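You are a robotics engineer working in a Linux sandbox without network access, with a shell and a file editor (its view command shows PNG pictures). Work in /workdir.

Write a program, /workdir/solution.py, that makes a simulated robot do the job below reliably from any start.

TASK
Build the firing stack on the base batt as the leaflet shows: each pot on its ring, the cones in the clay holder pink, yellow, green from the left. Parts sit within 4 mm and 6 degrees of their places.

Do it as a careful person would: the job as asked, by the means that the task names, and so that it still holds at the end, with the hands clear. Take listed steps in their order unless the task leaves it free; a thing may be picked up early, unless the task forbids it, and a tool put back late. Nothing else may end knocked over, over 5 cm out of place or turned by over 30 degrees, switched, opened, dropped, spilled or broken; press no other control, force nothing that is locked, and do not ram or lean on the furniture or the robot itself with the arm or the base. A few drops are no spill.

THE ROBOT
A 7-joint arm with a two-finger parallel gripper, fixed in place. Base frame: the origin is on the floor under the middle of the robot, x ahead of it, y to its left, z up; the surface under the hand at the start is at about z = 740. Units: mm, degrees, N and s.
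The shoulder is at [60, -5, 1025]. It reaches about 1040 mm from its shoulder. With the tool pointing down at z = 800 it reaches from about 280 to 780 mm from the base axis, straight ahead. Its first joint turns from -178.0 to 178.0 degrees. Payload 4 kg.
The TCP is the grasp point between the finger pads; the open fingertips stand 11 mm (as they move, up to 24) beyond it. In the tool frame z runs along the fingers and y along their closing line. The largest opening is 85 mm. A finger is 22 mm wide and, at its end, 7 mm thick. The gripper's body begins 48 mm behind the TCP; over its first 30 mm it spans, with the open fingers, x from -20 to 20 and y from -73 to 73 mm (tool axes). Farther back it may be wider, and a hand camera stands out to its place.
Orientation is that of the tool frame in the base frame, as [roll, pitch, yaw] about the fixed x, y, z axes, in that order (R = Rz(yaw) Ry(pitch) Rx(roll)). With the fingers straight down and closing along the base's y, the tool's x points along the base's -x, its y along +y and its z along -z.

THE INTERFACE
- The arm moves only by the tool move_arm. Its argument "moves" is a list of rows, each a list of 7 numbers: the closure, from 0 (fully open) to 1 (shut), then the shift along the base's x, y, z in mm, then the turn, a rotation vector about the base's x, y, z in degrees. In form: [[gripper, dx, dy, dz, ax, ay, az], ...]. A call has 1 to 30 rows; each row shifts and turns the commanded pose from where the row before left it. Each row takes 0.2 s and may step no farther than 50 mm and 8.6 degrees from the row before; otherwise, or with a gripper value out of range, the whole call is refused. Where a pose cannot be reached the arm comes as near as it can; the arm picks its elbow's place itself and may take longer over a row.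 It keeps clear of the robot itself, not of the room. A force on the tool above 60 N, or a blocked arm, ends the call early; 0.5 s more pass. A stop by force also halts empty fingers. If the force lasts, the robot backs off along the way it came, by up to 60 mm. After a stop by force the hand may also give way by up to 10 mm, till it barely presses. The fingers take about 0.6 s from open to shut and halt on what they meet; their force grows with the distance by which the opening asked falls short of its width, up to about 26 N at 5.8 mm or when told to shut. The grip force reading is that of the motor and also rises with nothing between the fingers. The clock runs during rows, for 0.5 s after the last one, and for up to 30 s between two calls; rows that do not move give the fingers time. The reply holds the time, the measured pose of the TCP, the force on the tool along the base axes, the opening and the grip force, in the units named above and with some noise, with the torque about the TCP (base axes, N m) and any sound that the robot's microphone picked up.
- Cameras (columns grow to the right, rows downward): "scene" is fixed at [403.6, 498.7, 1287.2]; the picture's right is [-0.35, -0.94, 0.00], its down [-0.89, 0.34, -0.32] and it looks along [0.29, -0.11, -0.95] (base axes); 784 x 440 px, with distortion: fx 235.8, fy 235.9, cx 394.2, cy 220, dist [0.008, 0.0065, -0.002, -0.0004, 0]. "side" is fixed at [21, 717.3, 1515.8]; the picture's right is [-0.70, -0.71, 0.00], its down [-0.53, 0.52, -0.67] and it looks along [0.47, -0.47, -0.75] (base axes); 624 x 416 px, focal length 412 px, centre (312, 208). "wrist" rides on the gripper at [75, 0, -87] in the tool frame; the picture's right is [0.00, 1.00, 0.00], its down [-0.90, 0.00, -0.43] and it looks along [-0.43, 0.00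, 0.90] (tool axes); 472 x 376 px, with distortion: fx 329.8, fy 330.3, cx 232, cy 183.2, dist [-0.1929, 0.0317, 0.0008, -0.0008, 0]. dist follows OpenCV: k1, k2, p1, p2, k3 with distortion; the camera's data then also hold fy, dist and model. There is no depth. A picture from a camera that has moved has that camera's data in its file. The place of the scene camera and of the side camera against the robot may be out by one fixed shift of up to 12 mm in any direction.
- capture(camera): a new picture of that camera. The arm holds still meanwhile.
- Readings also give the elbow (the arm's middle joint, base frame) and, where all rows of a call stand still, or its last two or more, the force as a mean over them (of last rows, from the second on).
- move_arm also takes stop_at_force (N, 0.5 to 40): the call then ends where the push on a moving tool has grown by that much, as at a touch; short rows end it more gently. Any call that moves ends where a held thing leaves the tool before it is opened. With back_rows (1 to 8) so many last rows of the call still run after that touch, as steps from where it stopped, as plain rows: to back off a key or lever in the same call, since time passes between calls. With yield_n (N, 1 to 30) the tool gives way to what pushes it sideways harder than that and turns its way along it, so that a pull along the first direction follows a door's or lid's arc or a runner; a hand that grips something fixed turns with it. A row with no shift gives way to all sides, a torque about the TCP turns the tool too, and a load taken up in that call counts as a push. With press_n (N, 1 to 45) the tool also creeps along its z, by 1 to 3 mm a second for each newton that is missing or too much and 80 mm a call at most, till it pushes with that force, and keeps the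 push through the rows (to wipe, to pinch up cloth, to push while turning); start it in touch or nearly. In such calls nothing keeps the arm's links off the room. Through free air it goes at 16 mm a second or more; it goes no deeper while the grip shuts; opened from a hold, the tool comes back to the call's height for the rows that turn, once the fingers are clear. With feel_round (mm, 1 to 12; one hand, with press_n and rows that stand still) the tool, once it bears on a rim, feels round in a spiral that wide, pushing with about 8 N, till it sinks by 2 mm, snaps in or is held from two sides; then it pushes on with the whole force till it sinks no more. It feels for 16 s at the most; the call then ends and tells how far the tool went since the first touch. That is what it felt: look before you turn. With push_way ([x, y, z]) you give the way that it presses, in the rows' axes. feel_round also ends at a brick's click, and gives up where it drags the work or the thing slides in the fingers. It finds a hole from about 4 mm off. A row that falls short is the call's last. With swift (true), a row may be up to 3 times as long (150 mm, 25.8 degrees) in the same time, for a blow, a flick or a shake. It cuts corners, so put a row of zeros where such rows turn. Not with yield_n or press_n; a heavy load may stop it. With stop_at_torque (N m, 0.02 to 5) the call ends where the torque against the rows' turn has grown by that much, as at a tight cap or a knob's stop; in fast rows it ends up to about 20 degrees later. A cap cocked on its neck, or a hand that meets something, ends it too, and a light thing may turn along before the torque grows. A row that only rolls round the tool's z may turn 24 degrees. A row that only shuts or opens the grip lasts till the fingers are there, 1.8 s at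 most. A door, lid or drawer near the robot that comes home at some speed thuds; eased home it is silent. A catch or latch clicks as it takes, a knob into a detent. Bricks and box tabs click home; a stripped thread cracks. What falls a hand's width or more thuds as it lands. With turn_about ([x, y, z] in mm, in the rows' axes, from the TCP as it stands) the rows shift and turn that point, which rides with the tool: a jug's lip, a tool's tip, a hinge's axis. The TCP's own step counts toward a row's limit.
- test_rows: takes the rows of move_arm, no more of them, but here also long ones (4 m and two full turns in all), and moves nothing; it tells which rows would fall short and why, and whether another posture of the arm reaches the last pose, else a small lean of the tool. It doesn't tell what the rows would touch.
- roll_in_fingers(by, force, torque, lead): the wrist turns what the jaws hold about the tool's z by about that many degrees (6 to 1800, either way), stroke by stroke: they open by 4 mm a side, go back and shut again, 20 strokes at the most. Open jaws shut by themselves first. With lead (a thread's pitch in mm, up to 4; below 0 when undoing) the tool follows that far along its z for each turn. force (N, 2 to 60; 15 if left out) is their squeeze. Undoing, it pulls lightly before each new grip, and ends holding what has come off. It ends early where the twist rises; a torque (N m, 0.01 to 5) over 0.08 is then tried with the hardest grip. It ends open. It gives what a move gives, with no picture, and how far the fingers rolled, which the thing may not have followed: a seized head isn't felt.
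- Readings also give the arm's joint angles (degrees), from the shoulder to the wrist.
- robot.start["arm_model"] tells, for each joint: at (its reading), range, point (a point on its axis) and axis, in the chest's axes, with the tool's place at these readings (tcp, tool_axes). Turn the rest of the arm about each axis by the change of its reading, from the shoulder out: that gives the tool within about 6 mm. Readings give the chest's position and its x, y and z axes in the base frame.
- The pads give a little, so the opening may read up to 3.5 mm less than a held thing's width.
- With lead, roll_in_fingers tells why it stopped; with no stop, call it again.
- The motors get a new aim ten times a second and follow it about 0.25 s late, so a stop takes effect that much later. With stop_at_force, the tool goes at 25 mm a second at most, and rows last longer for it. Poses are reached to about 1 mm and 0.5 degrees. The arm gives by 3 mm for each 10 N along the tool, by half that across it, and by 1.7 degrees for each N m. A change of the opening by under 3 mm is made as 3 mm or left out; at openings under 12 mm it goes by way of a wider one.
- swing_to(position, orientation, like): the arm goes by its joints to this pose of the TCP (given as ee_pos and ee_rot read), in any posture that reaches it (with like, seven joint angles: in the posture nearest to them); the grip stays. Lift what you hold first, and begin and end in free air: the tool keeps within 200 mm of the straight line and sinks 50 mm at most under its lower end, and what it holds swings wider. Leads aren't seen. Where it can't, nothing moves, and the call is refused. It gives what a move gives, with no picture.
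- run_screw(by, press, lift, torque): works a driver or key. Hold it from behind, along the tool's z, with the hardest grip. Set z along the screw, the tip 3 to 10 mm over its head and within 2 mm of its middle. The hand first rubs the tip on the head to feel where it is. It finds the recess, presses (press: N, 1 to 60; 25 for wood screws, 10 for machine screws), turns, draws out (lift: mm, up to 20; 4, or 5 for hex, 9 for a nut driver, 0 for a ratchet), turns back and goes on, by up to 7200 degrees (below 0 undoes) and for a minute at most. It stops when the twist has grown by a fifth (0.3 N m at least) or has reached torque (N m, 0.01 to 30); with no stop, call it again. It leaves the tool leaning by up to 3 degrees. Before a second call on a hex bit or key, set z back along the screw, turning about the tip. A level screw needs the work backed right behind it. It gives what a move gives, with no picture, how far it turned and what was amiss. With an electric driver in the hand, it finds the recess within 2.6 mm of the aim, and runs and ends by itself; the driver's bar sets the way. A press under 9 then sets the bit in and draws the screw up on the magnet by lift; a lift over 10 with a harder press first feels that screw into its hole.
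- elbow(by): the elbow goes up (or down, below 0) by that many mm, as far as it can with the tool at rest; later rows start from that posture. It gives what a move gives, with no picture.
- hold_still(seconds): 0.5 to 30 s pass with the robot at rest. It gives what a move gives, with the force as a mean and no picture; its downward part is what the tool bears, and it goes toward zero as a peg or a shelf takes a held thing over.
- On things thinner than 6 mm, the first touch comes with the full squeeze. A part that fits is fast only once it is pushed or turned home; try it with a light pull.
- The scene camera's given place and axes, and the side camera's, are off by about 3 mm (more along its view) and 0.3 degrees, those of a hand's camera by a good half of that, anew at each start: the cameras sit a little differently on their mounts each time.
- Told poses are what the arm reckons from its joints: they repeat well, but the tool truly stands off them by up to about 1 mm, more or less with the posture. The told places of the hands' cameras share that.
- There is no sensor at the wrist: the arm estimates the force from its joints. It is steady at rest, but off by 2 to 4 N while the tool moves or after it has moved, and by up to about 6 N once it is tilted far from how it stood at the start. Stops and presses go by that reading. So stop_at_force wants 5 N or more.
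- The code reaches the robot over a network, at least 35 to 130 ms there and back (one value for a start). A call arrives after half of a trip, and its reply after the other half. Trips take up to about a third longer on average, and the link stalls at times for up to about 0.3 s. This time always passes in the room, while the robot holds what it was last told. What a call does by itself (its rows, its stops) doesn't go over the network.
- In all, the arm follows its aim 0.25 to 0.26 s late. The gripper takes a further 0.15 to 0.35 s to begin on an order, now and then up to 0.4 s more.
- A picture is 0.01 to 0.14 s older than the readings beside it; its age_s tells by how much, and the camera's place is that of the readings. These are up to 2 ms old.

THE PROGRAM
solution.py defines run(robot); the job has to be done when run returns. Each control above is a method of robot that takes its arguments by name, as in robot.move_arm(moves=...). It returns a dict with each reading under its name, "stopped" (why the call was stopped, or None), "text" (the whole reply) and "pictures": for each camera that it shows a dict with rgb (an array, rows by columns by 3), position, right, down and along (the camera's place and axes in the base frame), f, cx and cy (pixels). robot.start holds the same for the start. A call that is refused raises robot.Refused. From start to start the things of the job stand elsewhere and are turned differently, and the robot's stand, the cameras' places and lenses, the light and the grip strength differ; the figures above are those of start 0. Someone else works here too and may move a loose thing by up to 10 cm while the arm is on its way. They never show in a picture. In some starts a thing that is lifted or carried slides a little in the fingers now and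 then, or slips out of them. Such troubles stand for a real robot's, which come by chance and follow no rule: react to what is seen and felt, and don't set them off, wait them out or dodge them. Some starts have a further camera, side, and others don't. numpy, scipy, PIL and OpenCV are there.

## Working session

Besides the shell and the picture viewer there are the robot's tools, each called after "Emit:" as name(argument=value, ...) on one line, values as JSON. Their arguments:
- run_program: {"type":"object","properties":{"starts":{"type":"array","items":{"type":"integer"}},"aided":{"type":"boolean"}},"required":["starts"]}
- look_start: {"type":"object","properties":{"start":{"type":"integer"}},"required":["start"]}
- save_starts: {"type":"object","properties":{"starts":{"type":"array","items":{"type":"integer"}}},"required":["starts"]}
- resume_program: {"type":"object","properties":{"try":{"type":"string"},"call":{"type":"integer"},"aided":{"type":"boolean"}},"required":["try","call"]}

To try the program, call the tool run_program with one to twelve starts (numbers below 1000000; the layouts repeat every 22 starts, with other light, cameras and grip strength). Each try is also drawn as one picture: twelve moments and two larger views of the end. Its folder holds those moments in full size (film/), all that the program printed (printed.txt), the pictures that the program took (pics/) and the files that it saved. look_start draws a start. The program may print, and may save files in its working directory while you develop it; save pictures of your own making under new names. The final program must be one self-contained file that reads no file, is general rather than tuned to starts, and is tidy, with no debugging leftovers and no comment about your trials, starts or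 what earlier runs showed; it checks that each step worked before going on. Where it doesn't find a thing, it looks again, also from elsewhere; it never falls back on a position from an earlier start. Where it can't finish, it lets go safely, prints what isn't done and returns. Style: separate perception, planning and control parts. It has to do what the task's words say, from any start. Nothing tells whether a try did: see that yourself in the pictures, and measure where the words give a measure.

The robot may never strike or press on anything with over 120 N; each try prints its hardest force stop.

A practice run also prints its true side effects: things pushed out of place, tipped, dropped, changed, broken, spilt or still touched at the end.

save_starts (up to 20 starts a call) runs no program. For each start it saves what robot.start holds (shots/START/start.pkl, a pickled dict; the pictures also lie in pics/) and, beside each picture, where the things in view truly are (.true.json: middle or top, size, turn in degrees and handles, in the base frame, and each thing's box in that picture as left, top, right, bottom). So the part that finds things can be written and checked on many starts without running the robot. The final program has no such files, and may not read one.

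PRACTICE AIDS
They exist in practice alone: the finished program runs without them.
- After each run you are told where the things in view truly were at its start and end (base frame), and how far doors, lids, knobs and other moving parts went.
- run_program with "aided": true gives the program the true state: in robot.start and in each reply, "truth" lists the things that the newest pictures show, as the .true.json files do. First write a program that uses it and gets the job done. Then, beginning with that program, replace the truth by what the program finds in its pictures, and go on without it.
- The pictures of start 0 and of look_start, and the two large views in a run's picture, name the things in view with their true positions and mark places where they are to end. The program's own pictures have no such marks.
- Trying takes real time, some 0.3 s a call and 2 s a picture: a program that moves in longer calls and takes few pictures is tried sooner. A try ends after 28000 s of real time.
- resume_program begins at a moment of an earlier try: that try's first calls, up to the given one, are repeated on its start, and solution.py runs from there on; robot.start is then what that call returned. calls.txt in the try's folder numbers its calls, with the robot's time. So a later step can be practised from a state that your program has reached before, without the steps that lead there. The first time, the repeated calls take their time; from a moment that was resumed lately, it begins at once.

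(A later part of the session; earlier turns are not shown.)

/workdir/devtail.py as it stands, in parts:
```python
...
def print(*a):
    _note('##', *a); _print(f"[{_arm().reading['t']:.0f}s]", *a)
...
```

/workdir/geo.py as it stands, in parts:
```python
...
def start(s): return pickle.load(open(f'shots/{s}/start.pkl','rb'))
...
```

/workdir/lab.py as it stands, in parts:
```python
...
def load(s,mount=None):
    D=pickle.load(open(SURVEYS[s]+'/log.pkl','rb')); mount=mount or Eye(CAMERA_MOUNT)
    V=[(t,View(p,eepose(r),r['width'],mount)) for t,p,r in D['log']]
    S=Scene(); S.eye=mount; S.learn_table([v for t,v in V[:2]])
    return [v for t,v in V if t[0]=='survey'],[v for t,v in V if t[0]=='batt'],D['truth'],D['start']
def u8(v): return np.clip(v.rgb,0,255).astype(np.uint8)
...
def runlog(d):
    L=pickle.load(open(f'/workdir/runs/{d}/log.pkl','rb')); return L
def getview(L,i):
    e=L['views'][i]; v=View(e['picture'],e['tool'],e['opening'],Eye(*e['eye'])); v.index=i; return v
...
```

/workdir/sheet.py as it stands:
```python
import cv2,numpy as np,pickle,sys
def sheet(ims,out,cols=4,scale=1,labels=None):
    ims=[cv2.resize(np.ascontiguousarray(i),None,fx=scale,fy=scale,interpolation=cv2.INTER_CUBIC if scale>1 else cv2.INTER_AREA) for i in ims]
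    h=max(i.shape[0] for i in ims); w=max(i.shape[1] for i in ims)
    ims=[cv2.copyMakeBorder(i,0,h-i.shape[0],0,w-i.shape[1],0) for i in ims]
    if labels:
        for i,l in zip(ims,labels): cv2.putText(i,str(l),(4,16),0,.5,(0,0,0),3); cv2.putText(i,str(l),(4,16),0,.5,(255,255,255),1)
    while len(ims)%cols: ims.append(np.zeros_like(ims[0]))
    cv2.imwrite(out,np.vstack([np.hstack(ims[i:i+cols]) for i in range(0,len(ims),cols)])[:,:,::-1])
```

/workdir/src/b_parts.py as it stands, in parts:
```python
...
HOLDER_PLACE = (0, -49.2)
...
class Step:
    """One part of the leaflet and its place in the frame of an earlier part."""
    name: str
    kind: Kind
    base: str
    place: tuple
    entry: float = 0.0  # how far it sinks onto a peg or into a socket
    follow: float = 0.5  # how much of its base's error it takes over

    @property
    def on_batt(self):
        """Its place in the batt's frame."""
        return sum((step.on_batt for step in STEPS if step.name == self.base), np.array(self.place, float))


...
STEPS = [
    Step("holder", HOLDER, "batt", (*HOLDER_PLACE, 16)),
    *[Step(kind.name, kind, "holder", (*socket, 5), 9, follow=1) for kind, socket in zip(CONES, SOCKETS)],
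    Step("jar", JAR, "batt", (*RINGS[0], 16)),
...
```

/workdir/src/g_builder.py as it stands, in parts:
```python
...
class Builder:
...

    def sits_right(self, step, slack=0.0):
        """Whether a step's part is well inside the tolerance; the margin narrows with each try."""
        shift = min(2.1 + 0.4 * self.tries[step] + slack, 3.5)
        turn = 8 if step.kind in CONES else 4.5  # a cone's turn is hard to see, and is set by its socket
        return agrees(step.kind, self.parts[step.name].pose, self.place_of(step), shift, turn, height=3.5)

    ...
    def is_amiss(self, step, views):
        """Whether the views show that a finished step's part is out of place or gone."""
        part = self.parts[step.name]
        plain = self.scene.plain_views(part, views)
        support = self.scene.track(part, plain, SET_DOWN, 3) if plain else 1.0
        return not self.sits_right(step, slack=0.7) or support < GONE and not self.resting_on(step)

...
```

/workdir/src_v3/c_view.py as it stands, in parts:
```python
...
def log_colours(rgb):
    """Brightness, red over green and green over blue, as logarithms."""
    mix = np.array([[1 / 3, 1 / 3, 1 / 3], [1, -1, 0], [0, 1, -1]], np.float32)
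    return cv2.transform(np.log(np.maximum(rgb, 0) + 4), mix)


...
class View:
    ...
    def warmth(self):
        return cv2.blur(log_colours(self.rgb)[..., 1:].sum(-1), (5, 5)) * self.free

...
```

Emit:
save_starts(starts=[66000,66001,66002,66003,66004,66005,66006,66007,66008,66009,66010,66011,66012,66013,66014,66015,66016,66017,66018,66019])

```text
shots/66000: start.pkl, pics/000_scene.true.json, pics/000_wrist.true.json, pics/000_side.true.json
shots/66001: start.pkl, pics/000_scene.true.json, pics/000_wrist.true.json, pics/000_side.true.json
shots/66002: start.pkl, pics/000_scene.true.json, pics/000_wrist.true.json, pics/000_side.true.json
shots/66003: start.pkl, pics/000_scene.true.json, pics/000_wrist.true.json, pics/000_side.true.json
shots/66004: start.pkl, pics/000_scene.true.json, pics/000_wrist.true.json, pics/000_side.true.json
shots/66005: start.pkl, pics/000_scene.true.json, pics/000_wrist.true.json, pics/000_side.true.json
shots/66006: start.pkl, pics/000_scene.true.json, pics/000_wrist.true.json, pics/000_side.true.json
shots/66007: start.pkl, pics/000_scene.true.json, pics/000_wrist.true.json, pics/000_side.true.json
shots/66008: start.pkl, pics/000_scene.true.json, pics/000_wrist.true.json, pics/000_side.true.json
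shots/66009: start.pkl, pics/000_scene.true.json, pics/000_wrist.true.json, pics/000_side.true.json
shots/66010: start.pkl, pics/000_scene.true.json, pics/000_wrist.true.json, pics/000_side.true.json
shots/66011: start.pkl, pics/000_scene.true.json, pics/000_wrist.true.json, pics/000_side.true.json
shots/66012: start.pkl, pics/000_scene.true.json, pics/000_wrist.true.json, pics/000_side.true.json
shots/66013: start.pkl, pics/000_scene.true.json, pics/000_wrist.true.json, pics/000_side.true.json
shots/66014: start.pkl, pics/000_scene.true.json, pics/000_wrist.true.json, pics/000_side.true.json
shots/66015: start.pkl, pics/000_scene.true.json, pics/000_wrist.true.json, pics/000_side.true.json
shots/66016: start.pkl, pics/000_scene.true.json, pics/000_wrist.true.json, pics/000_side.true.json
shots/66017: start.pkl, pics/000_scene.true.json, pics/000_wrist.true.json, pics/000_side.true.json
shots/66018: start.pkl, pics/000_scene.true.json, pics/000_wrist.true.json, pics/000_side.true.json
shots/66019: start.pkl, pics/000_scene.true.json, pics/000_wrist.true.json, pics/000_side.true.json
```

Emit:
save_starts(starts=[770000,770001,770002,770003,770004,770005,770006,770007,770008,770009,770010,770011,770012,770013,770014,770015,770016,770017,770018,770019])

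```text
shots/770000: start.pkl, pics/000_scene.true.json, pics/000_wrist.true.json, pics/000_side.true.json
shots/770001: start.pkl, pics/000_scene.true.json, pics/000_wrist.true.json, pics/000_side.true.json
shots/770002: start.pkl, pics/000_scene.true.json, pics/000_wrist.true.json, pics/000_side.true.json
shots/770003: start.pkl, pics/000_scene.true.json, pics/000_wrist.true.json, pics/000_side.true.json
shots/770004: start.pkl, pics/000_scene.true.json, pics/000_wrist.true.json, pics/000_side.true.json
shots/770005: start.pkl, pics/000_scene.true.json, pics/000_wrist.true.json, pics/000_side.true.json
shots/770006: start.pkl, pics/000_scene.true.json, pics/000_wrist.true.json, pics/000_side.true.json
shots/770007: start.pkl, pics/000_scene.true.json, pics/000_wrist.true.json, pics/000_side.true.json
shots/770008: start.pkl, pics/000_scene.true.json, pics/000_wrist.true.json, pics/000_side.true.json
shots/770009: start.pkl, pics/000_scene.true.json, pics/000_wrist.true.json, pics/000_side.true.json
shots/770010: start.pkl, pics/000_scene.true.json, pics/000_wrist.true.json, pics/000_side.true.json
shots/770011: start.pkl, pics/000_scene.true.json, pics/000_wrist.true.json, pics/000_side.true.json
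shots/770012: start.pkl, pics/000_scene.true.json, pics/000_wrist.true.json, pics/000_side.true.json
shots/770013: start.pkl, pics/000_scene.true.json, pics/000_wrist.true.json, pics/000_side.true.json
shots/770014: start.pkl, pics/000_scene.true.json, pics/000_wrist.true.json, pics/000_side.true.json
shots/770015: start.pkl, pics/000_scene.true.json, pics/000_wrist.true.json, pics/000_side.true.json
shots/770016: start.pkl, pics/000_scene.true.json, pics/000_wrist.true.json, pics/000_side.true.json
shots/770017: start.pkl, pics/000_scene.true.json, pics/000_wrist.true.json, pics/000_side.true.json
shots/770018: start.pkl, pics/000_scene.true.json, pics/000_wrist.true.json, pics/000_side.true.json
shots/770019: start.pkl, pics/000_scene.true.json, pics/000_wrist.true.json, pics/000_side.true.json
```

```bash
cd /workdir; python3 - <<'PY'
def sub(f,a,b,n=1):
    s=open(f).read(); assert s.count(a)>=1,(f,a); open(f,'w').write(s.replace(a,b) if n==0 else s.replace(a,b,n))
f='src/b_parts.py'
sub(f,'''    entry: float = 0.0  # how far it sinks onto a peg or into a socket
    follow: float = 0.5  # how much of its base's error it takes over
''','''    entry: float = 0.0   # how far it sinks onto a peg or into a socket
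    follow: float = 0.5  # how much of its base's error it takes over
    leeway: float = 2.1  # how far off it may be set down at the first try
''')
sub(f,'''(*HOLDER_PLACE, 16)),''','''(*HOLDER_PLACE, 16), leeway=1.4),''')
sub(f,'''9, follow=1) for''','''9, follow=1, leeway=2.5) for''')
f='src/g_builder.py'
sub(f,'''    def sits_right(self, step, slack=0.0):
        """Whether a step's part is well inside the tolerance; the margin narrows with each try."""
        shift = min(2.1 + 0.4 * self.tries[step] + slack, 3.5)
''','''    def sits_right(self, step, slack=0.0):
        """Whether a step's part is well inside the tolerance; the margin narrows with each try."""
        shift = min(step.leeway + 0.4 * (self.tries[step] - 1) + slack, 3.4)
''')
sub(f,"slack=0.7","slack=2")
PY
./build.sh; cat > t35.py <<'PY'
from lab import *
import os
R={}
for d in glob.glob('shots/*'):
    s=int(d[6:]); st=pickle.load(open(d+'/start.pkl','rb')); p=st['pictures']['wrist']; im=p['rgb'].astype(np.float32)
    lc=log_colours(cv2.blur(im,(5,5))); w=lc[...,1:].sum(-1)[:230]; thr=np.percentile(w,80); m=np.abs(w-thr)<.08
    g=im.mean(-1); hp=g-cv2.GaussianBlur(g,(0,0),1.2)
    # finger edge sharpness: ratio of fine to coarse gradient on strongest edges
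    gr=lambda s:np.hypot(*[cv2.Sobel(cv2.GaussianBlur(g,(0,0),s),-1,*o) for o in((1,0),(0,1))])
    a,b=gr(.5),gr(2.5); sharp=np.percentile(a,99.5)/np.percentile(b,99.5)
    R[s]=[*np.median(lc[:230][m],0),thr,np.median(np.abs(hp[:230][m]))*1.48,sharp,(im.max(-1)>=253).mean()]
S=sorted(R); A=np.array([R[s] for s in S]); pickle.dump(R,open('light.pkl','wb'))
for j,n in enumerate('bright rg gb warm noise sharp clip'.split()):
    o=np.argsort(A[:,j]); print(n,np.percentile(A[:,j],[5,50,95]),'lo',[(S[i],round(float(A[i,j]),2)) for i in o[:4]],'hi',[(S[i],round(float(A[i,j]),2)) for i in o[-4:]])
PY
python3 t35.py
```

```text
1850 lines
bright [4.79 4.98 5.16] lo [(770009, 4.7), (2, 4.74), (66009, 4.75), (55006, 4.76)] hi [(77777, 5.2), (4412, 5.22), (0, 5.25), (4409, 5.28)]
rg [0.1  0.14 0.21] lo [(4402, -0.03), (14, 0.07), (770019, 0.08), (1, 0.09)] hi [(4410, 0.22), (66006, 0.23), (3305, 0.23), (3319, 0.24)]
gb [0.17 0.23 0.29] lo [(4402, 0.12), (55007, 0.14), (770007, 0.14), (770001, 0.15)] hi [(4404, 0.3), (77777, 0.3), (66013, 0.31), (3305, 0.32)]
warm [0.28 0.38 0.5 ] lo [(4402, 0.09), (55007, 0.25), (770019, 0.27), (770001, 0.28)] hi [(77777, 0.52), (4404, 0.52), (3319, 0.53), (3305, 0.55)]
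noise [0.76 1.28 2.09] lo [(4415, 0.73), (55012, 0.74), (66007, 0.75), (770004, 0.75)] hi [(5007, 2.21), (66018, 2.24), (12, 2.25), (14, 2.26)]
sharp [2.01 2.31 2.66] lo [(770002, 1.85), (1, 1.85), (770013, 1.89), (3, 1.96)] hi [(0, 2.68), (6, 2.73), (4418, 2.73), (66004, 2.75)]
clip [0.   0.   0.01] lo [(1, 0.0), (2, 0.0), (3, 0.0), (4, 0.0)] hi [(3318, 0.03), (66012, 0.03), (4409, 0.09), (77777, 0.19)]
```

Emit:
run_program(starts=[2211,770009,4409,77777,4402,55007,3305,3319,66018,770002,770013,770019], aided=true)

```text
start 2211: the program ran to its end; ended at 567 s after 378 calls; force stops 0; side effects: none; picture: runs/031_start2211/film.png
truly, at the start (base frame, mm): base batt middle [473.0, -8.0, 752.0], turned -1.0 degrees; tall kiln prop middle [365.0, 302.0, 787.0], turned 161.0 degrees; tall kiln prop middle [547.0, 400.0, 787.0], turned -34.0 degrees; tall kiln prop middle [358.0, 152.0, 787.0], turned -119.0 degrees; short kiln prop middle [493.0, -122.0, 773.0], turned 112.0 degrees; short kiln prop middle [369.0, -189.0, 773.0], turned -168.0 degrees; short kiln prop middle [524.0, -191.0, 773.0], turned 27.0 degrees; slotted shelf middle [625.0, 216.0, 762.0], turned -89.0 degrees; slotted shelf middle [633.0, -342.0, 762.0], turned -91.0 degrees; cone holder middle [663.0, -132.0, 747.0], turned -109.0 degrees; firing cone middle [732.0, -69.0, 769.0], turned 86.0 degrees; firing cone middle [734.0, -10.0, 769.0], turned 142.0 degrees; firing cone middle [734.0, 102.0, 769.0], turned 9.0 degrees; salt jar middle [460.0, 293.0, 761.0], turned -151.0 degrees; salt jar lid middle [412.0, 418.0, 753.0], turned -19.0 degrees; bud vase middle [448.0, -438.0, 773.0], turned 131.0 degrees
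truly, at the end (base frame, mm): base batt middle [473.0, -8.0, 752.0], turned -1.0 degrees; tall kiln prop middle [555.0, -66.0, 803.0], turned 116.0 degrees; tall kiln prop middle [390.0, -63.0, 803.0], turned -79.0 degrees; tall kiln prop middle [474.0, 50.0, 803.0], turned -134.0 degrees; short kiln prop middle [555.0, -67.0, 875.0], turned 126.0 degrees; short kiln prop middle [474.0, 50.0, 875.0], turned -123.0 degrees; short kiln prop middle [390.0, -64.0, 875.0], turned 41.0 degrees; slotted shelf middle [472.0, -8.0, 896.0], turned -1.0 degrees; slotted shelf middle [473.0, -6.0, 838.0], turned -1.0 degrees; cone holder middle [473.0, -57.0, 763.0], turned -1.0 degrees; firing cone middle [441.0, -62.0, 790.0], turned 119.0 degrees; firing cone middle [471.0, -62.0, 790.0], turned 119.0 degrees; firing cone middle [503.0, -57.0, 790.0], turned -1.0 degrees; salt jar middle [408.0, 17.0, 777.0], turned 179.0 degrees; salt jar lid middle [408.0, 17.0, 804.0], turned -65.0 degrees; bud vase middle [539.0, 16.0, 789.0], turned 174.0 degrees
[379s] cup: the cup slipped out of the fingers
[567s] The stack is built.

start 770009: the program ran to its end; ended at 539 s after 347 calls; force stops 0; side effects: none; picture: runs/031_start770009/film.png
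truly, at the start (base frame, mm): base batt middle [262.0, -516.0, 752.0], turned -172.0 degrees; tall kiln prop middle [149.0, -390.0, 787.0], turned 153.0 degrees; tall kiln prop middle [547.0, -412.0, 787.0], turned -63.0 degrees; tall kiln prop middle [509.0, -354.0, 787.0], turned -71.0 degrees; short kiln prop middle [32.0, -389.0, 773.0], turned 149.0 degrees; short kiln prop middle [99.0, -442.0, 773.0], turned -62.0 degrees; short kiln prop middle [44.0, -484.0, 773.0], turned -178.0 degrees; slotted shelf middle [526.0, -587.0, 762.0], turned 159.0 degrees; slotted shelf middle [-5.0, -615.0, 762.0], turned 180.0 degrees; cone holder middle [137.0, -715.0, 747.0], turned 21.0 degrees; firing cone middle [262.0, -735.0, 769.0], turned -142.0 degrees; firing cone middle [453.0, -732.0, 769.0], turned 63.0 degrees; firing cone middle [286.0, -668.0, 769.0], turned -167.0 degrees; salt jar middle [617.0, -410.0, 761.0], turned -100.0 degrees; salt jar lid middle [214.0, -376.0, 753.0], turned -14.0 degrees; bud vase middle [-172.0, -421.0, 773.0], turned -86.0 degrees
truly, at the end (base frame, mm): base batt middle [262.0, -516.0, 752.0], turned -172.0 degrees; tall kiln prop middle [269.0, -573.0, 803.0], turned 161.0 degrees; tall kiln prop middle [173.0, -470.0, 803.0], turned -101.0 degrees; tall kiln prop middle [337.0, -448.0, 803.0], turned -94.0 degrees; short kiln prop middle [269.0, -574.0, 875.0], turned 171.0 degrees; short kiln prop middle [336.0, -449.0, 875.0], turned -40.0 degrees; short kiln prop middle [172.0, -471.0, 875.0], turned -170.0 degrees; slotted shelf middle [261.0, -518.0, 896.0], turned -173.0 degrees; slotted shelf middle [262.0, -517.0, 838.0], turned -172.0 degrees; cone holder middle [255.0, -468.0, 763.0], turned -172.0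 degrees; firing cone middle [285.0, -464.0, 790.0], turned -172.0 degrees; firing cone middle [254.0, -468.0, 790.0], turned -173.0 degrees; firing cone middle [227.0, -468.0, 790.0], turned -52.0 degrees; salt jar middle [331.0, -531.0, 777.0], turned -123.0 degrees; salt jar lid middle [331.0, -531.0, 804.0], turned -6.0 degrees; bud vase middle [200.0, -549.0, 789.0], turned -49.0 degrees
[539s] The stack is built.

start 4409: the program ran to its end; ended at 540 s after 345 calls; force stops 0; side effects: none; picture: runs/031_start4409/film.png
truly, at the start (base frame, mm): base batt middle [262.0, -516.0, 752.0], turned -172.0 degrees; tall kiln prop middle [149.0, -390.0, 787.0], turned 153.0 degrees; tall kiln prop middle [547.0, -412.0, 787.0], turned -63.0 degrees; tall kiln prop middle [509.0, -354.0, 787.0], turned -71.0 degrees; short kiln prop middle [32.0, -389.0, 773.0], turned 149.0 degrees; short kiln prop middle [99.0, -442.0, 773.0], turned -62.0 degrees; short kiln prop middle [44.0, -484.0, 773.0], turned -178.0 degrees; slotted shelf middle [526.0, -587.0, 762.0], turned 159.0 degrees; slotted shelf middle [-5.0, -615.0, 762.0], turned 180.0 degrees; cone holder middle [137.0, -715.0, 747.0], turned 21.0 degrees; firing cone middle [262.0, -735.0, 769.0], turned -142.0 degrees; firing cone middle [453.0, -732.0, 769.0], turned 63.0 degrees; firing cone middle [286.0, -668.0, 769.0], turned -167.0 degrees; salt jar middle [617.0, -410.0, 761.0], turned -100.0 degrees; salt jar lid middle [214.0, -376.0, 753.0], turned -14.0 degrees; bud vase middle [-172.0, -421.0, 773.0], turned -86.0 degrees
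truly, at the end (base frame, mm): base batt middle [262.0, -516.0, 752.0], turned -172.0 degrees; tall kiln prop middle [269.0, -573.0, 803.0], turned 160.0 degrees; tall kiln prop middle [172.0, -471.0, 803.0], turned -101.0 degrees; tall kiln prop middle [337.0, -449.0, 803.0], turned -94.0 degrees; short kiln prop middle [269.0, -574.0, 875.0], turned 171.0 degrees; short kiln prop middle [336.0, -450.0, 875.0], turned -40.0 degrees; short kiln prop middle [173.0, -471.0, 875.0], turned -156.0 degrees; slotted shelf middle [262.0, -518.0, 896.0], turned -173.0 degrees; slotted shelf middle [262.0, -517.0, 838.0], turned -172.0 degrees; cone holder middle [254.0, -469.0, 763.0], turned -172.0 degrees; firing cone middle [284.0, -464.0, 790.0], turned -173.0 degrees; firing cone middle [254.0, -468.0, 790.0], turned -174.0 degrees; firing cone middle [226.0, -468.0, 790.0], turned -52.0 degrees; salt jar middle [331.0, -532.0, 777.0], turned -123.0 degrees; salt jar lid middle [330.0, -531.0, 804.0], turned -6.0 degrees; bud vase middle [200.0, -549.0, 789.0], turned -49.0 degrees
[540s] The stack is built.

start 77777: the program ran to its end; ended at 562 s after 382 calls; force stops 0; side effects: none; picture: runs/031_start77777/film.png
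truly, at the start (base frame, mm): base batt middle [487.0, -182.0, 752.0], turned -131.0 degrees; tall kiln prop middle [599.0, -66.0, 787.0], turned 49.0 degrees; tall kiln prop middle [510.0, 88.0, 787.0], turned -119.0 degrees; tall kiln prop middle [650.0, 242.0, 787.0], turned 37.0 degrees; short kiln prop middle [319.0, -241.0, 773.0], turned 23.0 degrees; short kiln prop middle [86.0, -387.0, 773.0], turned 10.0 degrees; short kiln prop middle [209.0, -304.0, 773.0], turned 15.0 degrees; slotted shelf middle [798.0, -26.0, 762.0], turned -122.0 degrees; slotted shelf middle [396.0, -435.0, 762.0], turned -143.0 degrees; cone holder middle [545.0, -348.0, 747.0], turned 149.0 degrees; firing cone middle [639.0, -212.0, 769.0], turned -140.0 degrees; firing cone middle [608.0, -306.0, 769.0], turned 156.0 degrees; firing cone middle [688.0, -276.0, 769.0], turned -77.0 degrees; salt jar middle [771.0, 186.0, 761.0], turned -127.0 degrees; salt jar lid middle [697.0, 77.0, 753.0], turned 127.0 degrees; bud vase middle [265.0, -369.0, 773.0], turned -107.0 degrees
truly, at the end (base frame, mm): base batt middle [487.0, -182.0, 752.0], turned -131.0 degrees; tall kiln prop middle [499.0, -83.0, 803.0], turned 53.0 degrees; tall kiln prop middle [390.0, -206.0, 803.0], turned -161.0 degrees; tall kiln prop middle [531.0, -220.0, 803.0], turned -5.0 degrees; short kiln prop middle [531.0, -221.0, 875.0], turned 41.0 degrees; short kiln prop middle [500.0, -83.0, 875.0], turned 89.0 degrees; short kiln prop middle [390.0, -207.0, 875.0], turned 48.0 degrees; slotted shelf middle [488.0, -183.0, 838.0], turned -131.0 degrees; slotted shelf middle [489.0, -182.0, 896.0], turned -131.0 degrees; cone holder middle [452.0, -149.0, 763.0], turned -132.0 degrees; firing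 cone middle [472.0, -126.0, 790.0], turned -131.0 degrees; firing cone middle [448.0, -148.0, 790.0], turned 108.0 degrees; firing cone middle [430.0, -167.0, 790.0], turned -12.0 degrees; salt jar middle [549.0, -148.0, 777.0], turned -153.0 degrees; salt jar lid middle [549.0, -148.0, 804.0], turned 101.0 degrees; bud vase middle [462.0, -247.0, 789.0], turned -73.0 degrees
[65s] holder: the hand met something on its way to the cone holder
[562s] The stack is built.

start 4402: the program ran to its end; ended at 131 s after 66 calls; force stops 0; side effects: none; picture: runs/031_start4402/film.png
truly, at the start (base frame, mm): base batt middle [555.0, -309.0, 752.0], turned -142.0 degrees; tall kiln prop middle [417.0, -272.0, 787.0], turned -147.0 degrees; tall kiln prop middle [662.0, -204.0, 787.0], turned -44.0 degrees; tall kiln prop middle [753.0, -13.0, 787.0], turned 98.0 degrees; short kiln prop middle [410.0, -416.0, 773.0], turned -77.0 degrees; short kiln prop middle [270.0, -442.0, 773.0], turned -31.0 degrees; short kiln prop middle [491.0, -192.0, 773.0], turned -121.0 degrees; slotted shelf middle [856.0, -134.0, 762.0], turned -139.0 degrees; slotted shelf middle [467.0, -561.0, 762.0], turned -140.0 degrees; cone holder middle [647.0, -496.0, 747.0], turned -40.0 degrees; firing cone middle [755.0, -428.0, 769.0], turned 25.0 degrees; firing cone middle [725.0, -259.0, 769.0], turned 147.0 degrees; firing cone middle [803.0, -363.0, 769.0], turned -121.0 degrees; salt jar middle [624.0, -113.0, 761.0], turned -132.0 degrees; salt jar lid middle [685.0, -58.0, 753.0], turned 65.0 degrees; bud vase middle [285.0, -610.0, 773.0], turned -134.0 degrees
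truly, at the end (base frame, mm): base batt middle [555.0, -309.0, 752.0], turned -142.0 degrees; tall kiln prop middle [417.0, -272.0, 787.0], turned -147.0 degrees; tall kiln prop middle [662.0, -204.0, 787.0], turned -44.0 degrees; tall kiln prop middle [753.0, -13.0, 787.0], turned 98.0 degrees; short kiln prop middle [410.0, -416.0, 773.0], turned -77.0 degrees; short kiln prop middle [270.0, -442.0, 773.0], turned -31.0 degrees; short kiln prop middle [491.0, -192.0, 773.0], turned -121.0 degrees; slotted shelf middle [856.0, -134.0, 762.0], turned -139.0 degrees; slotted shelf middle [467.0, -561.0, 762.0], turned -140.0 degrees; cone holder middle [647.0, -496.0, 747.0], turned -40.0 degrees; firing cone middle [755.0, -428.0, 769.0], turned 25.0 degrees; firing cone middle [725.0, -259.0, 769.0], turned 147.0 degrees; firing cone middle [803.0, -363.0, 769.0], turned -121.0 degrees; salt jar middle [624.0, -113.0, 761.0], turned -132.0 degrees; salt jar lid middle [685.0, -58.0, 753.0], turned 65.0 degrees; bud vase middle [285.0, -610.0, 773.0], turned -134.0 degrees
[131s] the batt was not found
[131s] Not done: holder, pink cone, yellow cone, green cone, jar, vase, lid, left tall prop, right tall prop, back tall prop, lower shelf, dish, cup, bowl, left short prop, right short prop, back short prop, top shelf.

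start 55007: the program ran to its end; ended at 523 s after 353 calls; force stops 0; side effects: none; picture: runs/031_start55007/film.png
truly, at the start (base frame, mm): base batt middle [487.0, -182.0, 752.0], turned -131.0 degrees; tall kiln prop middle [599.0, -65.0, 787.0], turned 49.0 degrees; tall kiln prop middle [509.0, 88.0, 787.0], turned -119.0 degrees; tall kiln prop middle [650.0, 242.0, 787.0], turned 37.0 degrees; short kiln prop middle [319.0, -241.0, 773.0], turned 23.0 degrees; short kiln prop middle [86.0, -387.0, 773.0], turned 11.0 degrees; short kiln prop middle [209.0, -304.0, 773.0], turned 15.0 degrees; slotted shelf middle [798.0, -26.0, 762.0], turned -122.0 degrees; slotted shelf middle [396.0, -435.0, 762.0], turned -143.0 degrees; cone holder middle [545.0, -348.0, 747.0], turned 149.0 degrees; firing cone middle [639.0, -212.0, 769.0], turned -140.0 degrees; firing cone middle [608.0, -306.0, 769.0], turned 156.0 degrees; firing cone middle [689.0, -276.0, 769.0], turned -77.0 degrees; salt jar middle [771.0, 186.0, 761.0], turned -127.0 degrees; salt jar lid middle [697.0, 77.0, 753.0], turned 127.0 degrees; bud vase middle [265.0, -369.0, 773.0], turned -107.0 degrees
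truly, at the end (base frame, mm): base batt middle [487.0, -182.0, 752.0], turned -131.0 degrees; tall kiln prop middle [499.0, -83.0, 803.0], turned 53.0 degrees; tall kiln prop middle [531.0, -220.0, 803.0], turned -161.0 degrees; tall kiln prop middle [390.0, -207.0, 803.0], turned -19.0 degrees; short kiln prop middle [531.0, -220.0, 875.0], turned 41.0 degrees; short kiln prop middle [500.0, -83.0, 875.0], turned 89.0 degrees; short kiln prop middle [391.0, -207.0, 875.0], turned 49.0 degrees; slotted shelf middle [489.0, -183.0, 896.0], turned -131.0 degrees; slotted shelf middle [487.0, -182.0, 838.0], turned -131.0 degrees; cone holder middle [450.0, -149.0, 763.0], turned -131.0 degrees; firing cone middle [470.0, -126.0, 790.0], turned -131.0 degrees; firing cone middle [450.0, -149.0, 790.0], turned -131.0 degrees; firing cone middle [431.0, -173.0, 790.0], turned -131.0 degrees; salt jar middle [549.0, -148.0, 777.0], turned -153.0 degrees; salt jar lid middle [549.0, -149.0, 804.0], turned 101.0 degrees; bud vase middle [462.0, -247.0, 789.0], turned -74.0 degrees
[523s] The stack is built.

start 3305: the program ran to its end; ended at 530 s after 349 calls; force stops 0; side effects: none; picture: runs/031_start3305/film.png
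truly, at the start (base frame, mm): base batt middle [286.0, -527.0, 752.0], turned -178.0 degrees; tall kiln prop middle [370.0, -748.0, 787.0], turned 138.0 degrees; tall kiln prop middle [270.0, -409.0, 787.0], turned 151.0 degrees; tall kiln prop middle [601.0, -463.0, 787.0], turned -137.0 degrees; short kiln prop middle [197.0, -408.0, 773.0], turned -93.0 degrees; short kiln prop middle [-14.0, -346.0, 773.0], turned -167.0 degrees; short kiln prop middle [38.0, -408.0, 773.0], turned -107.0 degrees; slotted shelf middle [603.0, -615.0, 762.0], turned -158.0 degrees; slotted shelf middle [41.0, -622.0, 762.0], turned 179.0 degrees; cone holder middle [209.0, -696.0, 747.0], turned -148.0 degrees; firing cone middle [315.0, -648.0, 769.0], turned 180.0 degrees; firing cone middle [446.0, -720.0, 769.0], turned -112.0 degrees; firing cone middle [355.0, -648.0, 769.0], turned 180.0 degrees; salt jar middle [731.0, -378.0, 761.0], turned -94.0 degrees; salt jar lid middle [675.0, -453.0, 753.0], turned -174.0 degrees; bud vase middle [132.0, -424.0, 773.0], turned -26.0 degrees
truly, at the end (base frame, mm): base batt middle [286.0, -527.0, 752.0], turned -178.0 degrees; tall kiln prop middle [202.0, -473.0, 803.0], turned 94.0 degrees; tall kiln prop middle [289.0, -585.0, 803.0], turned 139.0 degrees; tall kiln prop middle [367.0, -467.0, 803.0], turned -149.0 degrees; short kiln prop middle [368.0, -468.0, 875.0], turned -76.0 degrees; short kiln prop middle [289.0, -586.0, 875.0], turned -135.0 degrees; short kiln prop middle [202.0, -473.0, 875.0], turned -90.0 degrees; slotted shelf middle [287.0, -529.0, 896.0], turned -178.0 degrees; slotted shelf middle [287.0, -528.0, 838.0], turned -178.0 degrees; cone holder middle [284.0, -479.0, 763.0], turned -178.0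 degrees; firing cone middle [314.0, -478.0, 790.0], turned -178.0 degrees; firing cone middle [285.0, -479.0, 790.0], turned -178.0 degrees; firing cone middle [257.0, -476.0, 790.0], turned -58.0 degrees; salt jar middle [353.0, -550.0, 777.0], turned -124.0 degrees; salt jar lid middle [353.0, -550.0, 804.0], turned 158.0 degrees; bud vase middle [222.0, -554.0, 789.0], turned -24.0 degrees
[530s] The stack is built.

start 3319: the program ran to its end; ended at 626 s after 416 calls; force stops 0; side effects: none; picture: runs/031_start3319/film.png
truly, at the start (base frame, mm): base batt middle [405.0, 330.0, 752.0], turned -44.0 degrees; tall kiln prop middle [302.0, 215.0, 787.0], turned -15.0 degrees; tall kiln prop middle [258.0, 271.0, 787.0], turned -53.0 degrees; tall kiln prop middle [286.0, 403.0, 787.0], turned 136.0 degrees; short kiln prop middle [525.0, -21.0, 773.0], turned -108.0 degrees; short kiln prop middle [778.0, 28.0, 773.0], turned 95.0 degrees; short kiln prop middle [382.0, 193.0, 773.0], turned -77.0 degrees; slotted shelf middle [253.0, 563.0, 762.0], turned -39.0 degrees; slotted shelf middle [679.0, 214.0, 762.0], turned -57.0 degrees; cone holder middle [561.0, 359.0, 747.0], turned -69.0 degrees; firing cone middle [489.0, 497.0, 769.0], turned -147.0 degrees; firing cone middle [339.0, 453.0, 769.0], turned -166.0 degrees; firing cone middle [353.0, 628.0, 769.0], turned -39.0 degrees; salt jar middle [-1.0, 554.0, 761.0], turned 62.0 degrees; salt jar lid middle [126.0, 417.0, 753.0], turned -90.0 degrees; bud vase middle [640.0, -60.0, 773.0], turned -88.0 degrees
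truly, at the end (base frame, mm): base batt middle [405.0, 330.0, 752.0], turned -44.0 degrees; tall kiln prop middle [445.0, 371.0, 803.0], turned -15.0 degrees; tall kiln prop middle [424.0, 231.0, 803.0], turned -97.0 degrees; tall kiln prop middle [306.0, 346.0, 803.0], turned 136.0 degrees; short kiln prop middle [306.0, 347.0, 875.0], turned -47.0 degrees; short kiln prop middle [445.0, 371.0, 875.0], turned 141.0 degrees; short kiln prop middle [424.0, 230.0, 875.0], turned -77.0 degrees; slotted shelf middle [404.0, 330.0, 896.0], turned -44.0 degrees; slotted shelf middle [405.0, 330.0, 838.0], turned -44.0 degrees; cone holder middle [371.0, 295.0, 763.0], turned -44.0 degrees; firing cone middle [348.0, 311.0, 790.0], turned -165.0 degrees; firing cone middle [369.0, 290.0, 790.0], turned -164.0 degrees; firing cone middle [392.0, 273.0, 790.0], turned -45.0 degrees; salt jar middle [375.0, 393.0, 777.0], turned 18.0 degrees; salt jar lid middle [375.0, 394.0, 804.0], turned -119.0 degrees; bud vase middle [469.0, 300.0, 789.0], turned -42.0 degrees
[78s] holder: the cone holder slipped out of the fingers
[104s] holder: the hand met something on its way to the cone holder
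[431s] cup: the cup slipped out of the fingers
[626s] The stack is built.

start 66018: the program ran to its end; ended at 552 s after 351 calls; force stops 0; side effects: none; picture: runs/031_start66018/film.png
truly, at the start (base frame, mm): base batt middle [258.0, -458.0, 752.0], turned 177.0 degrees; tall kiln prop middle [663.0, -477.0, 787.0], turned -172.0 degrees; tall kiln prop middle [361.0, -665.0, 787.0], turned 150.0 degrees; tall kiln prop middle [465.0, -309.0, 787.0], turned -109.0 degrees; short kiln prop middle [-8.0, -347.0, 773.0], turned 45.0 degrees; short kiln prop middle [-137.0, -368.0, 773.0], turned 143.0 degrees; short kiln prop middle [172.0, -344.0, 773.0], turned 31.0 degrees; slotted shelf middle [527.0, -557.0, 762.0], turned -177.0 degrees; slotted shelf middle [-1.0, -617.0, 762.0], turned 178.0 degrees; cone holder middle [169.0, -609.0, 747.0], turned -49.0 degrees; firing cone middle [286.0, -606.0, 769.0], turned -172.0 degrees; firing cone middle [365.0, -594.0, 769.0], turned -172.0 degrees; firing cone middle [255.0, -675.0, 769.0], turned -159.0 degrees; salt jar middle [699.0, -411.0, 761.0], turned -82.0 degrees; salt jar lid middle [484.0, -380.0, 753.0], turned -78.0 degrees; bud vase middle [-168.0, -620.0, 773.0], turned -96.0 degrees
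truly, at the end (base frame, mm): base batt middle [258.0, -458.0, 752.0], turned 177.0 degrees; tall kiln prop middle [179.0, -397.0, 803.0], turned 141.0 degrees; tall kiln prop middle [343.0, -405.0, 803.0], turned 162.0 degrees; tall kiln prop middle [255.0, -516.0, 803.0], turned -142.0 degrees; short kiln prop middle [256.0, -517.0, 875.0], turned 73.0 degrees; short kiln prop middle [343.0, -405.0, 875.0], turned -159.0 degrees; short kiln prop middle [178.0, -398.0, 875.0], turned 28.0 degrees; slotted shelf middle [258.0, -460.0, 896.0], turned 178.0 degrees; slotted shelf middle [259.0, -459.0, 838.0], turned 177.0 degrees; cone holder middle [261.0, -410.0, 763.0], turned 177.0 degrees; firing cone middle [290.0, -412.0, 790.0], turned 177.0 degrees; firing cone middle [260.0, -410.0, 790.0], turned 177.0 degrees; firing cone middle [233.0, -404.0, 790.0], turned -63.0 degrees; salt jar middle [323.0, -485.0, 777.0], turned -117.0 degrees; salt jar lid middle [323.0, -485.0, 804.0], turned -96.0 degrees; bud vase middle [191.0, -480.0, 789.0], turned -53.0 degrees
[552s] The stack is built.

start 770002: the program ran to its end; ended at 504 s after 345 calls; force stops 0; side effects: none; picture: runs/031_start770002/film.png
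truly, at the start (base frame, mm): base batt middle [555.0, -309.0, 752.0], turned -142.0 degrees; tall kiln prop middle [417.0, -272.0, 787.0], turned -147.0 degrees; tall kiln prop middle [662.0, -204.0, 787.0], turned -44.0 degrees; tall kiln prop middle [753.0, -13.0, 787.0], turned 98.0 degrees; short kiln prop middle [410.0, -416.0, 773.0], turned -77.0 degrees; short kiln prop middle [270.0, -442.0, 773.0], turned -31.0 degrees; short kiln prop middle [491.0, -192.0, 773.0], turned -121.0 degrees; slotted shelf middle [856.0, -134.0, 762.0], turned -139.0 degrees; slotted shelf middle [467.0, -561.0, 762.0], turned -140.0 degrees; cone holder middle [647.0, -496.0, 747.0], turned -40.0 degrees; firing cone middle [755.0, -428.0, 769.0], turned 25.0 degrees; firing cone middle [725.0, -259.0, 769.0], turned 147.0 degrees; firing cone middle [803.0, -363.0, 769.0], turned -121.0 degrees; salt jar middle [624.0, -113.0, 761.0], turned -132.0 degrees; salt jar lid middle [685.0, -58.0, 753.0], turned 65.0 degrees; bud vase middle [285.0, -610.0, 773.0], turned -134.0 degrees
truly, at the end (base frame, mm): base batt middle [555.0, -309.0, 752.0], turned -142.0 degrees; tall kiln prop middle [591.0, -354.0, 803.0], turned -139.0 degrees; tall kiln prop middle [455.0, -315.0, 803.0], turned -53.0 degrees; tall kiln prop middle [586.0, -213.0, 803.0], turned 76.0 degrees; short kiln prop middle [591.0, -355.0, 875.0], turned -54.0 degrees; short kiln prop middle [586.0, -213.0, 875.0], turned 7.0 degrees; short kiln prop middle [455.0, -316.0, 875.0], turned -143.0 degrees; slotted shelf middle [555.0, -309.0, 896.0], turned -142.0 degrees; slotted shelf middle [555.0, -309.0, 838.0], turned -142.0 degrees; cone holder middle [524.0, -271.0, 763.0], turned -142.0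 degrees; firing cone middle [543.0, -251.0, 790.0], turned 99.0 degrees; firing cone middle [524.0, -271.0, 790.0], turned -142.0 degrees; firing cone middle [499.0, -285.0, 790.0], turned -21.0 degrees; salt jar middle [622.0, -287.0, 777.0], turned -154.0 degrees; salt jar lid middle [622.0, -287.0, 804.0], turned 43.0 degrees; bud vase middle [518.0, -369.0, 789.0], turned -96.0 degrees
[504s] The stack is built.

start 770013: the program ran to its end; ended at 624 s after 405 calls; force stops 0; side effects: none; picture: runs/031_start770013/film.png
truly, at the start (base frame, mm): base batt middle [475.0, -193.0, 752.0], turned -133.0 degrees; tall kiln prop middle [523.0, -48.0, 787.0], turned -120.0 degrees; tall kiln prop middle [310.0, -84.0, 787.0], turned 119.0 degrees; tall kiln prop middle [580.0, 144.0, 787.0], turned -15.0 degrees; short kiln prop middle [176.0, -256.0, 773.0], turned -173.0 degrees; short kiln prop middle [140.0, -422.0, 773.0], turned 84.0 degrees; short kiln prop middle [227.0, -547.0, 773.0], turned -138.0 degrees; slotted shelf middle [719.0, -47.0, 762.0], turned -133.0 degrees; slotted shelf middle [359.0, -443.0, 762.0], turned -128.0 degrees; cone holder middle [563.0, -364.0, 747.0], turned -138.0 degrees; firing cone middle [549.0, -288.0, 769.0], turned -129.0 degrees; firing cone middle [652.0, -209.0, 769.0], turned -136.0 degrees; firing cone middle [658.0, -332.0, 769.0], turned 47.0 degrees; salt jar middle [759.0, 122.0, 761.0], turned -129.0 degrees; salt jar lid middle [435.0, 2.0, 753.0], turned -99.0 degrees; bud vase middle [177.0, -358.0, 773.0], turned -85.0 degrees
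truly, at the end (base frame, mm): base batt middle [475.0, -193.0, 752.0], turned -133.0 degrees; tall kiln prop middle [517.0, -233.0, 803.0], turned -148.0 degrees; tall kiln prop middle [491.0, -94.0, 803.0], turned 105.0 degrees; tall kiln prop middle [377.0, -214.0, 803.0], turned -75.0 degrees; short kiln prop middle [517.0, -232.0, 875.0], turned -141.0 degrees; short kiln prop middle [492.0, -94.0, 875.0], turned 146.0 degrees; short kiln prop middle [377.0, -215.0, 875.0], turned -105.0 degrees; slotted shelf middle [476.0, -193.0, 896.0], turned -133.0 degrees; slotted shelf middle [476.0, -193.0, 838.0], turned -133.0 degrees; cone holder middle [440.0, -159.0, 763.0], turned -133.0 degrees; firing cone middle [461.0, -137.0, 790.0], turned -134.0 degrees; firing cone middle [440.0, -159.0, 790.0], turned -134.0 degrees; firing cone middle [415.0, -179.0, 790.0], turned 108.0 degrees; salt jar middle [539.0, -161.0, 777.0], turned -154.0 degrees; salt jar lid middle [538.0, -162.0, 804.0], turned -112.0 degrees; bud vase middle [448.0, -258.0, 789.0], turned -63.0 degrees
[191s] vase: the vase slipped out of the fingers
[624s] The stack is built.

start 770019: the program ran to its end; ended at 1190 s after 746 calls; force stops 0; side effects: none; picture: runs/031_start770019/film.png
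truly, at the start (base frame, mm): base batt middle [405.0, 330.0, 752.0], turned -44.0 degrees; tall kiln prop middle [302.0, 215.0, 787.0], turned -15.0 degrees; tall kiln prop middle [258.0, 271.0, 787.0], turned -53.0 degrees; tall kiln prop middle [286.0, 403.0, 787.0], turned 136.0 degrees; short kiln prop middle [525.0, -21.0, 773.0], turned -108.0 degrees; short kiln prop middle [778.0, 28.0, 773.0], turned 95.0 degrees; short kiln prop middle [382.0, 193.0, 773.0], turned -77.0 degrees; slotted shelf middle [253.0, 563.0, 762.0], turned -39.0 degrees; slotted shelf middle [679.0, 214.0, 762.0], turned -57.0 degrees; cone holder middle [561.0, 359.0, 747.0], turned -69.0 degrees; firing cone middle [489.0, 497.0, 769.0], turned -147.0 degrees; firing cone middle [339.0, 453.0, 769.0], turned -166.0 degrees; firing cone middle [353.0, 628.0, 769.0], turned -39.0 degrees; salt jar middle [-1.0, 554.0, 761.0], turned 62.0 degrees; salt jar lid middle [126.0, 417.0, 753.0], turned -90.0 degrees; bud vase middle [640.0, -60.0, 773.0], turned -88.0 degrees
truly, at the end (base frame, mm): base batt middle [405.0, 330.0, 752.0], turned -44.0 degrees; tall kiln prop middle [424.0, 232.0, 803.0], turned -29.0 degrees; tall kiln prop middle [393.0, 361.0, 769.0], turned -62.0 degrees; tall kiln prop middle [306.0, 347.0, 803.0], turned 136.0 degrees; short kiln prop middle [525.0, -21.0, 773.0], turned -108.0 degrees; short kiln prop middle [778.0, 28.0, 773.0], turned 95.0 degrees; short kiln prop middle [382.0, 193.0, 773.0], turned -77.0 degrees; slotted shelf middle [253.0, 563.0, 762.0], turned -39.0 degrees; slotted shelf middle [514.0, 348.0, 768.0], turned -55.0 degrees; cone holder middle [371.0, 296.0, 763.0], turned -44.0 degrees; firing cone middle [343.0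, 307.0, 790.0], turned -165.0 degrees; firing cone middle [370.0, 292.0, 790.0], turned -164.0 degrees; firing cone middle [387.0, 270.0, 791.0], turned -44.0 degrees; salt jar middle [370.0, 397.0, 777.0], turned 18.0 degrees; salt jar lid middle [369.0, 397.0, 804.0], turned -120.0 degrees; bud vase middle [422.0, 302.0, 789.0], turned -30.0 degrees
[206s] vase: the vase slipped out of the fingers
[373s] lower shelf: the shelf slipped out of the fingers
[382s] back tall prop: out of place
[382s] lid: out of place
[382s] vase: out of place
[382s] yellow cone: out of place
[382s] pink cone: out of place
[484s] pink cone: the pink cone was not found
[492s] green cone: out of place
[492s] holder: out of place
[620s] holder: the yellow cone was not found
[739s] holder: the hand met something on its way to the cone holder
[754s] holder: the hand met something on its way to the cone holder
[768s] holder: the hand met something on its way to the cone holder
[782s] holder: the hand met something on its way to the cone holder
[874s] pink cone: the pink cone was not found
[944s] pink cone: the pink cone was not found
[1024s] pink cone: the pink cone was not found
[1102s] pink cone: the pink cone was not found
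[1178s] pink cone: the pink cone was not found
[1190s] Not done: pink cone, yellow cone, green cone, vase, lid, back tall prop, lower shelf, dish, cup, bowl, left short prop, right short prop, back short prop, top shelf.
```

```bash
cd /workdir; python3 ev.py 031 | cut -c1-140; cat > t30.py <<'PY'
from lab import *
L=runlog('031_start4402'); print(len(L['views']),[(i,v['by'][:2],round(v['eye'][2],2)) for i,v in enumerate(L['views'])][:14])
V=[getview(L,i) for i in range(4)]
st=pickle.load(open('shots/4402/start.pkl','rb'))
ims=[cv2.resize(u8(v),(336,258)) for v in V]+[cv2.resize(st['pictures'][c]['rgb'],(336,258)) for c in ('wrist','scene')]
ims+=[cv2.resize(cv2.applyColorMap(np.clip((v.warmth+.2)*320,0,255).astype(np.uint8),cv2.COLORMAP_JET)[...,::-1],(336,258)) for v in V[:2]]
for v in V: print(np.percentile(v.warmth[v.free>0],[20,50,80,95]))
cv2.imwrite('v/a.png',np.vstack([np.hstack(ims[i:i+4]) for i in range(0,len(ims),4)])[...,::-1])
PY
python3 t30.py
```

```text
031_start2211 15 slottshel0[-0.  2.  0.] firincone0[ 1.3 -0.9  0. ] firincone2[0.9 1.1 0. ] yaw 0.0 tilt 0.0
031_start3305 15 slottshel1[-0.9  2.   0. ] firincone2[-0.4  1.7  0. ] firincone1[-0.7  1.5  0. ] yaw 0.0 tilt 0.0
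031_start3319 15 shortprop1[ 0.1 -1.7  0. ] budvase0[ 0.7 -1.3  0. ] tallprop1[-0.6 -1.   0. ] yaw 1.0 tilt 0.0
031_start4402 10 budvase0[331.9  46.8 -16. ] firincone0[-131.2  245.   -21. ] slottshel0[224.5 144.4 -76. ] yaw 102.0 tilt 0.0
031_start4409 15 conehold0[1.4 1.5 0. ] shortprop0[0.5 1.9 0. ] slottshel1[0.3 2.  0. ] yaw 2.0 tilt 0.0
031_start55007 15 slottshel1[-0.6  2.2  0. ] shortprop0[-0.2  1.9  0. ] shortprop1[-1.2  0.9  0. ] yaw 0.0 tilt 0.0
031_start66018 15 slottshel1[-0.1  2.   0. ] firincone0[0.5 1.9 0. ] firincone1[0.5 1.5 0. ] yaw 1.0 tilt 0.0
031_start770002 15 firincone2[1.7 0.3 0. ] firincone0[1.3 0.5 0. ] firincone1[1.  0.5 0. ] yaw 1.0 tilt 0.0
031_start770009 15 slottshel1[1.3 1.8 0. ] tallprop1[-1.3 -0.9  0. ] firincone1[1.2 0.9 0. ] yaw 1.0 tilt 0.0
031_start770013 15 shortprop0[-1.   1.9  0. ] firincone0[-1.5  1.1  0. ] firincone2[-1.7  0.2  0. ] yaw 1.0 tilt 0.0
031_start770019 12 slottshel0[ 65.9  88.7 -70. ] shortprop1[  -4.4  -57.5 -102. ] tallprop2[-30.2 -44.  -34. ] yaw 11.0 tilt 90.0
031_start77777 15 firincone1[-2.4  2.   0. ] firincone0[-2.4  1.5  0. ] conehold0[-1.9  1.1  0. ] yaw 1.0 tilt 0.0
33 [(0, 'sw', 0.3), (1, 'sw', 0.28), (2, 'lo', 0.28), (3, 'lo', 0.28), (4, 'lo', 0.28), (5, 'lo', 0.28), (6, 'lo', 0.28), (7, 'lo', 0.28), (8, 'lo', 0.28), (9, 'lo', 0.28), (10, 'lo', 0.28), (11, 'sw', 0.28), (12, 'sw', 0.28), (13, 'lo', 0.28)]
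[-0.19  0.03  0.11  0.16]
[-0.29 -0.18  0.08  0.12]
[-0.12  0.1   0.15  0.26]
[0.06 0.11 0.15 0.31]
```

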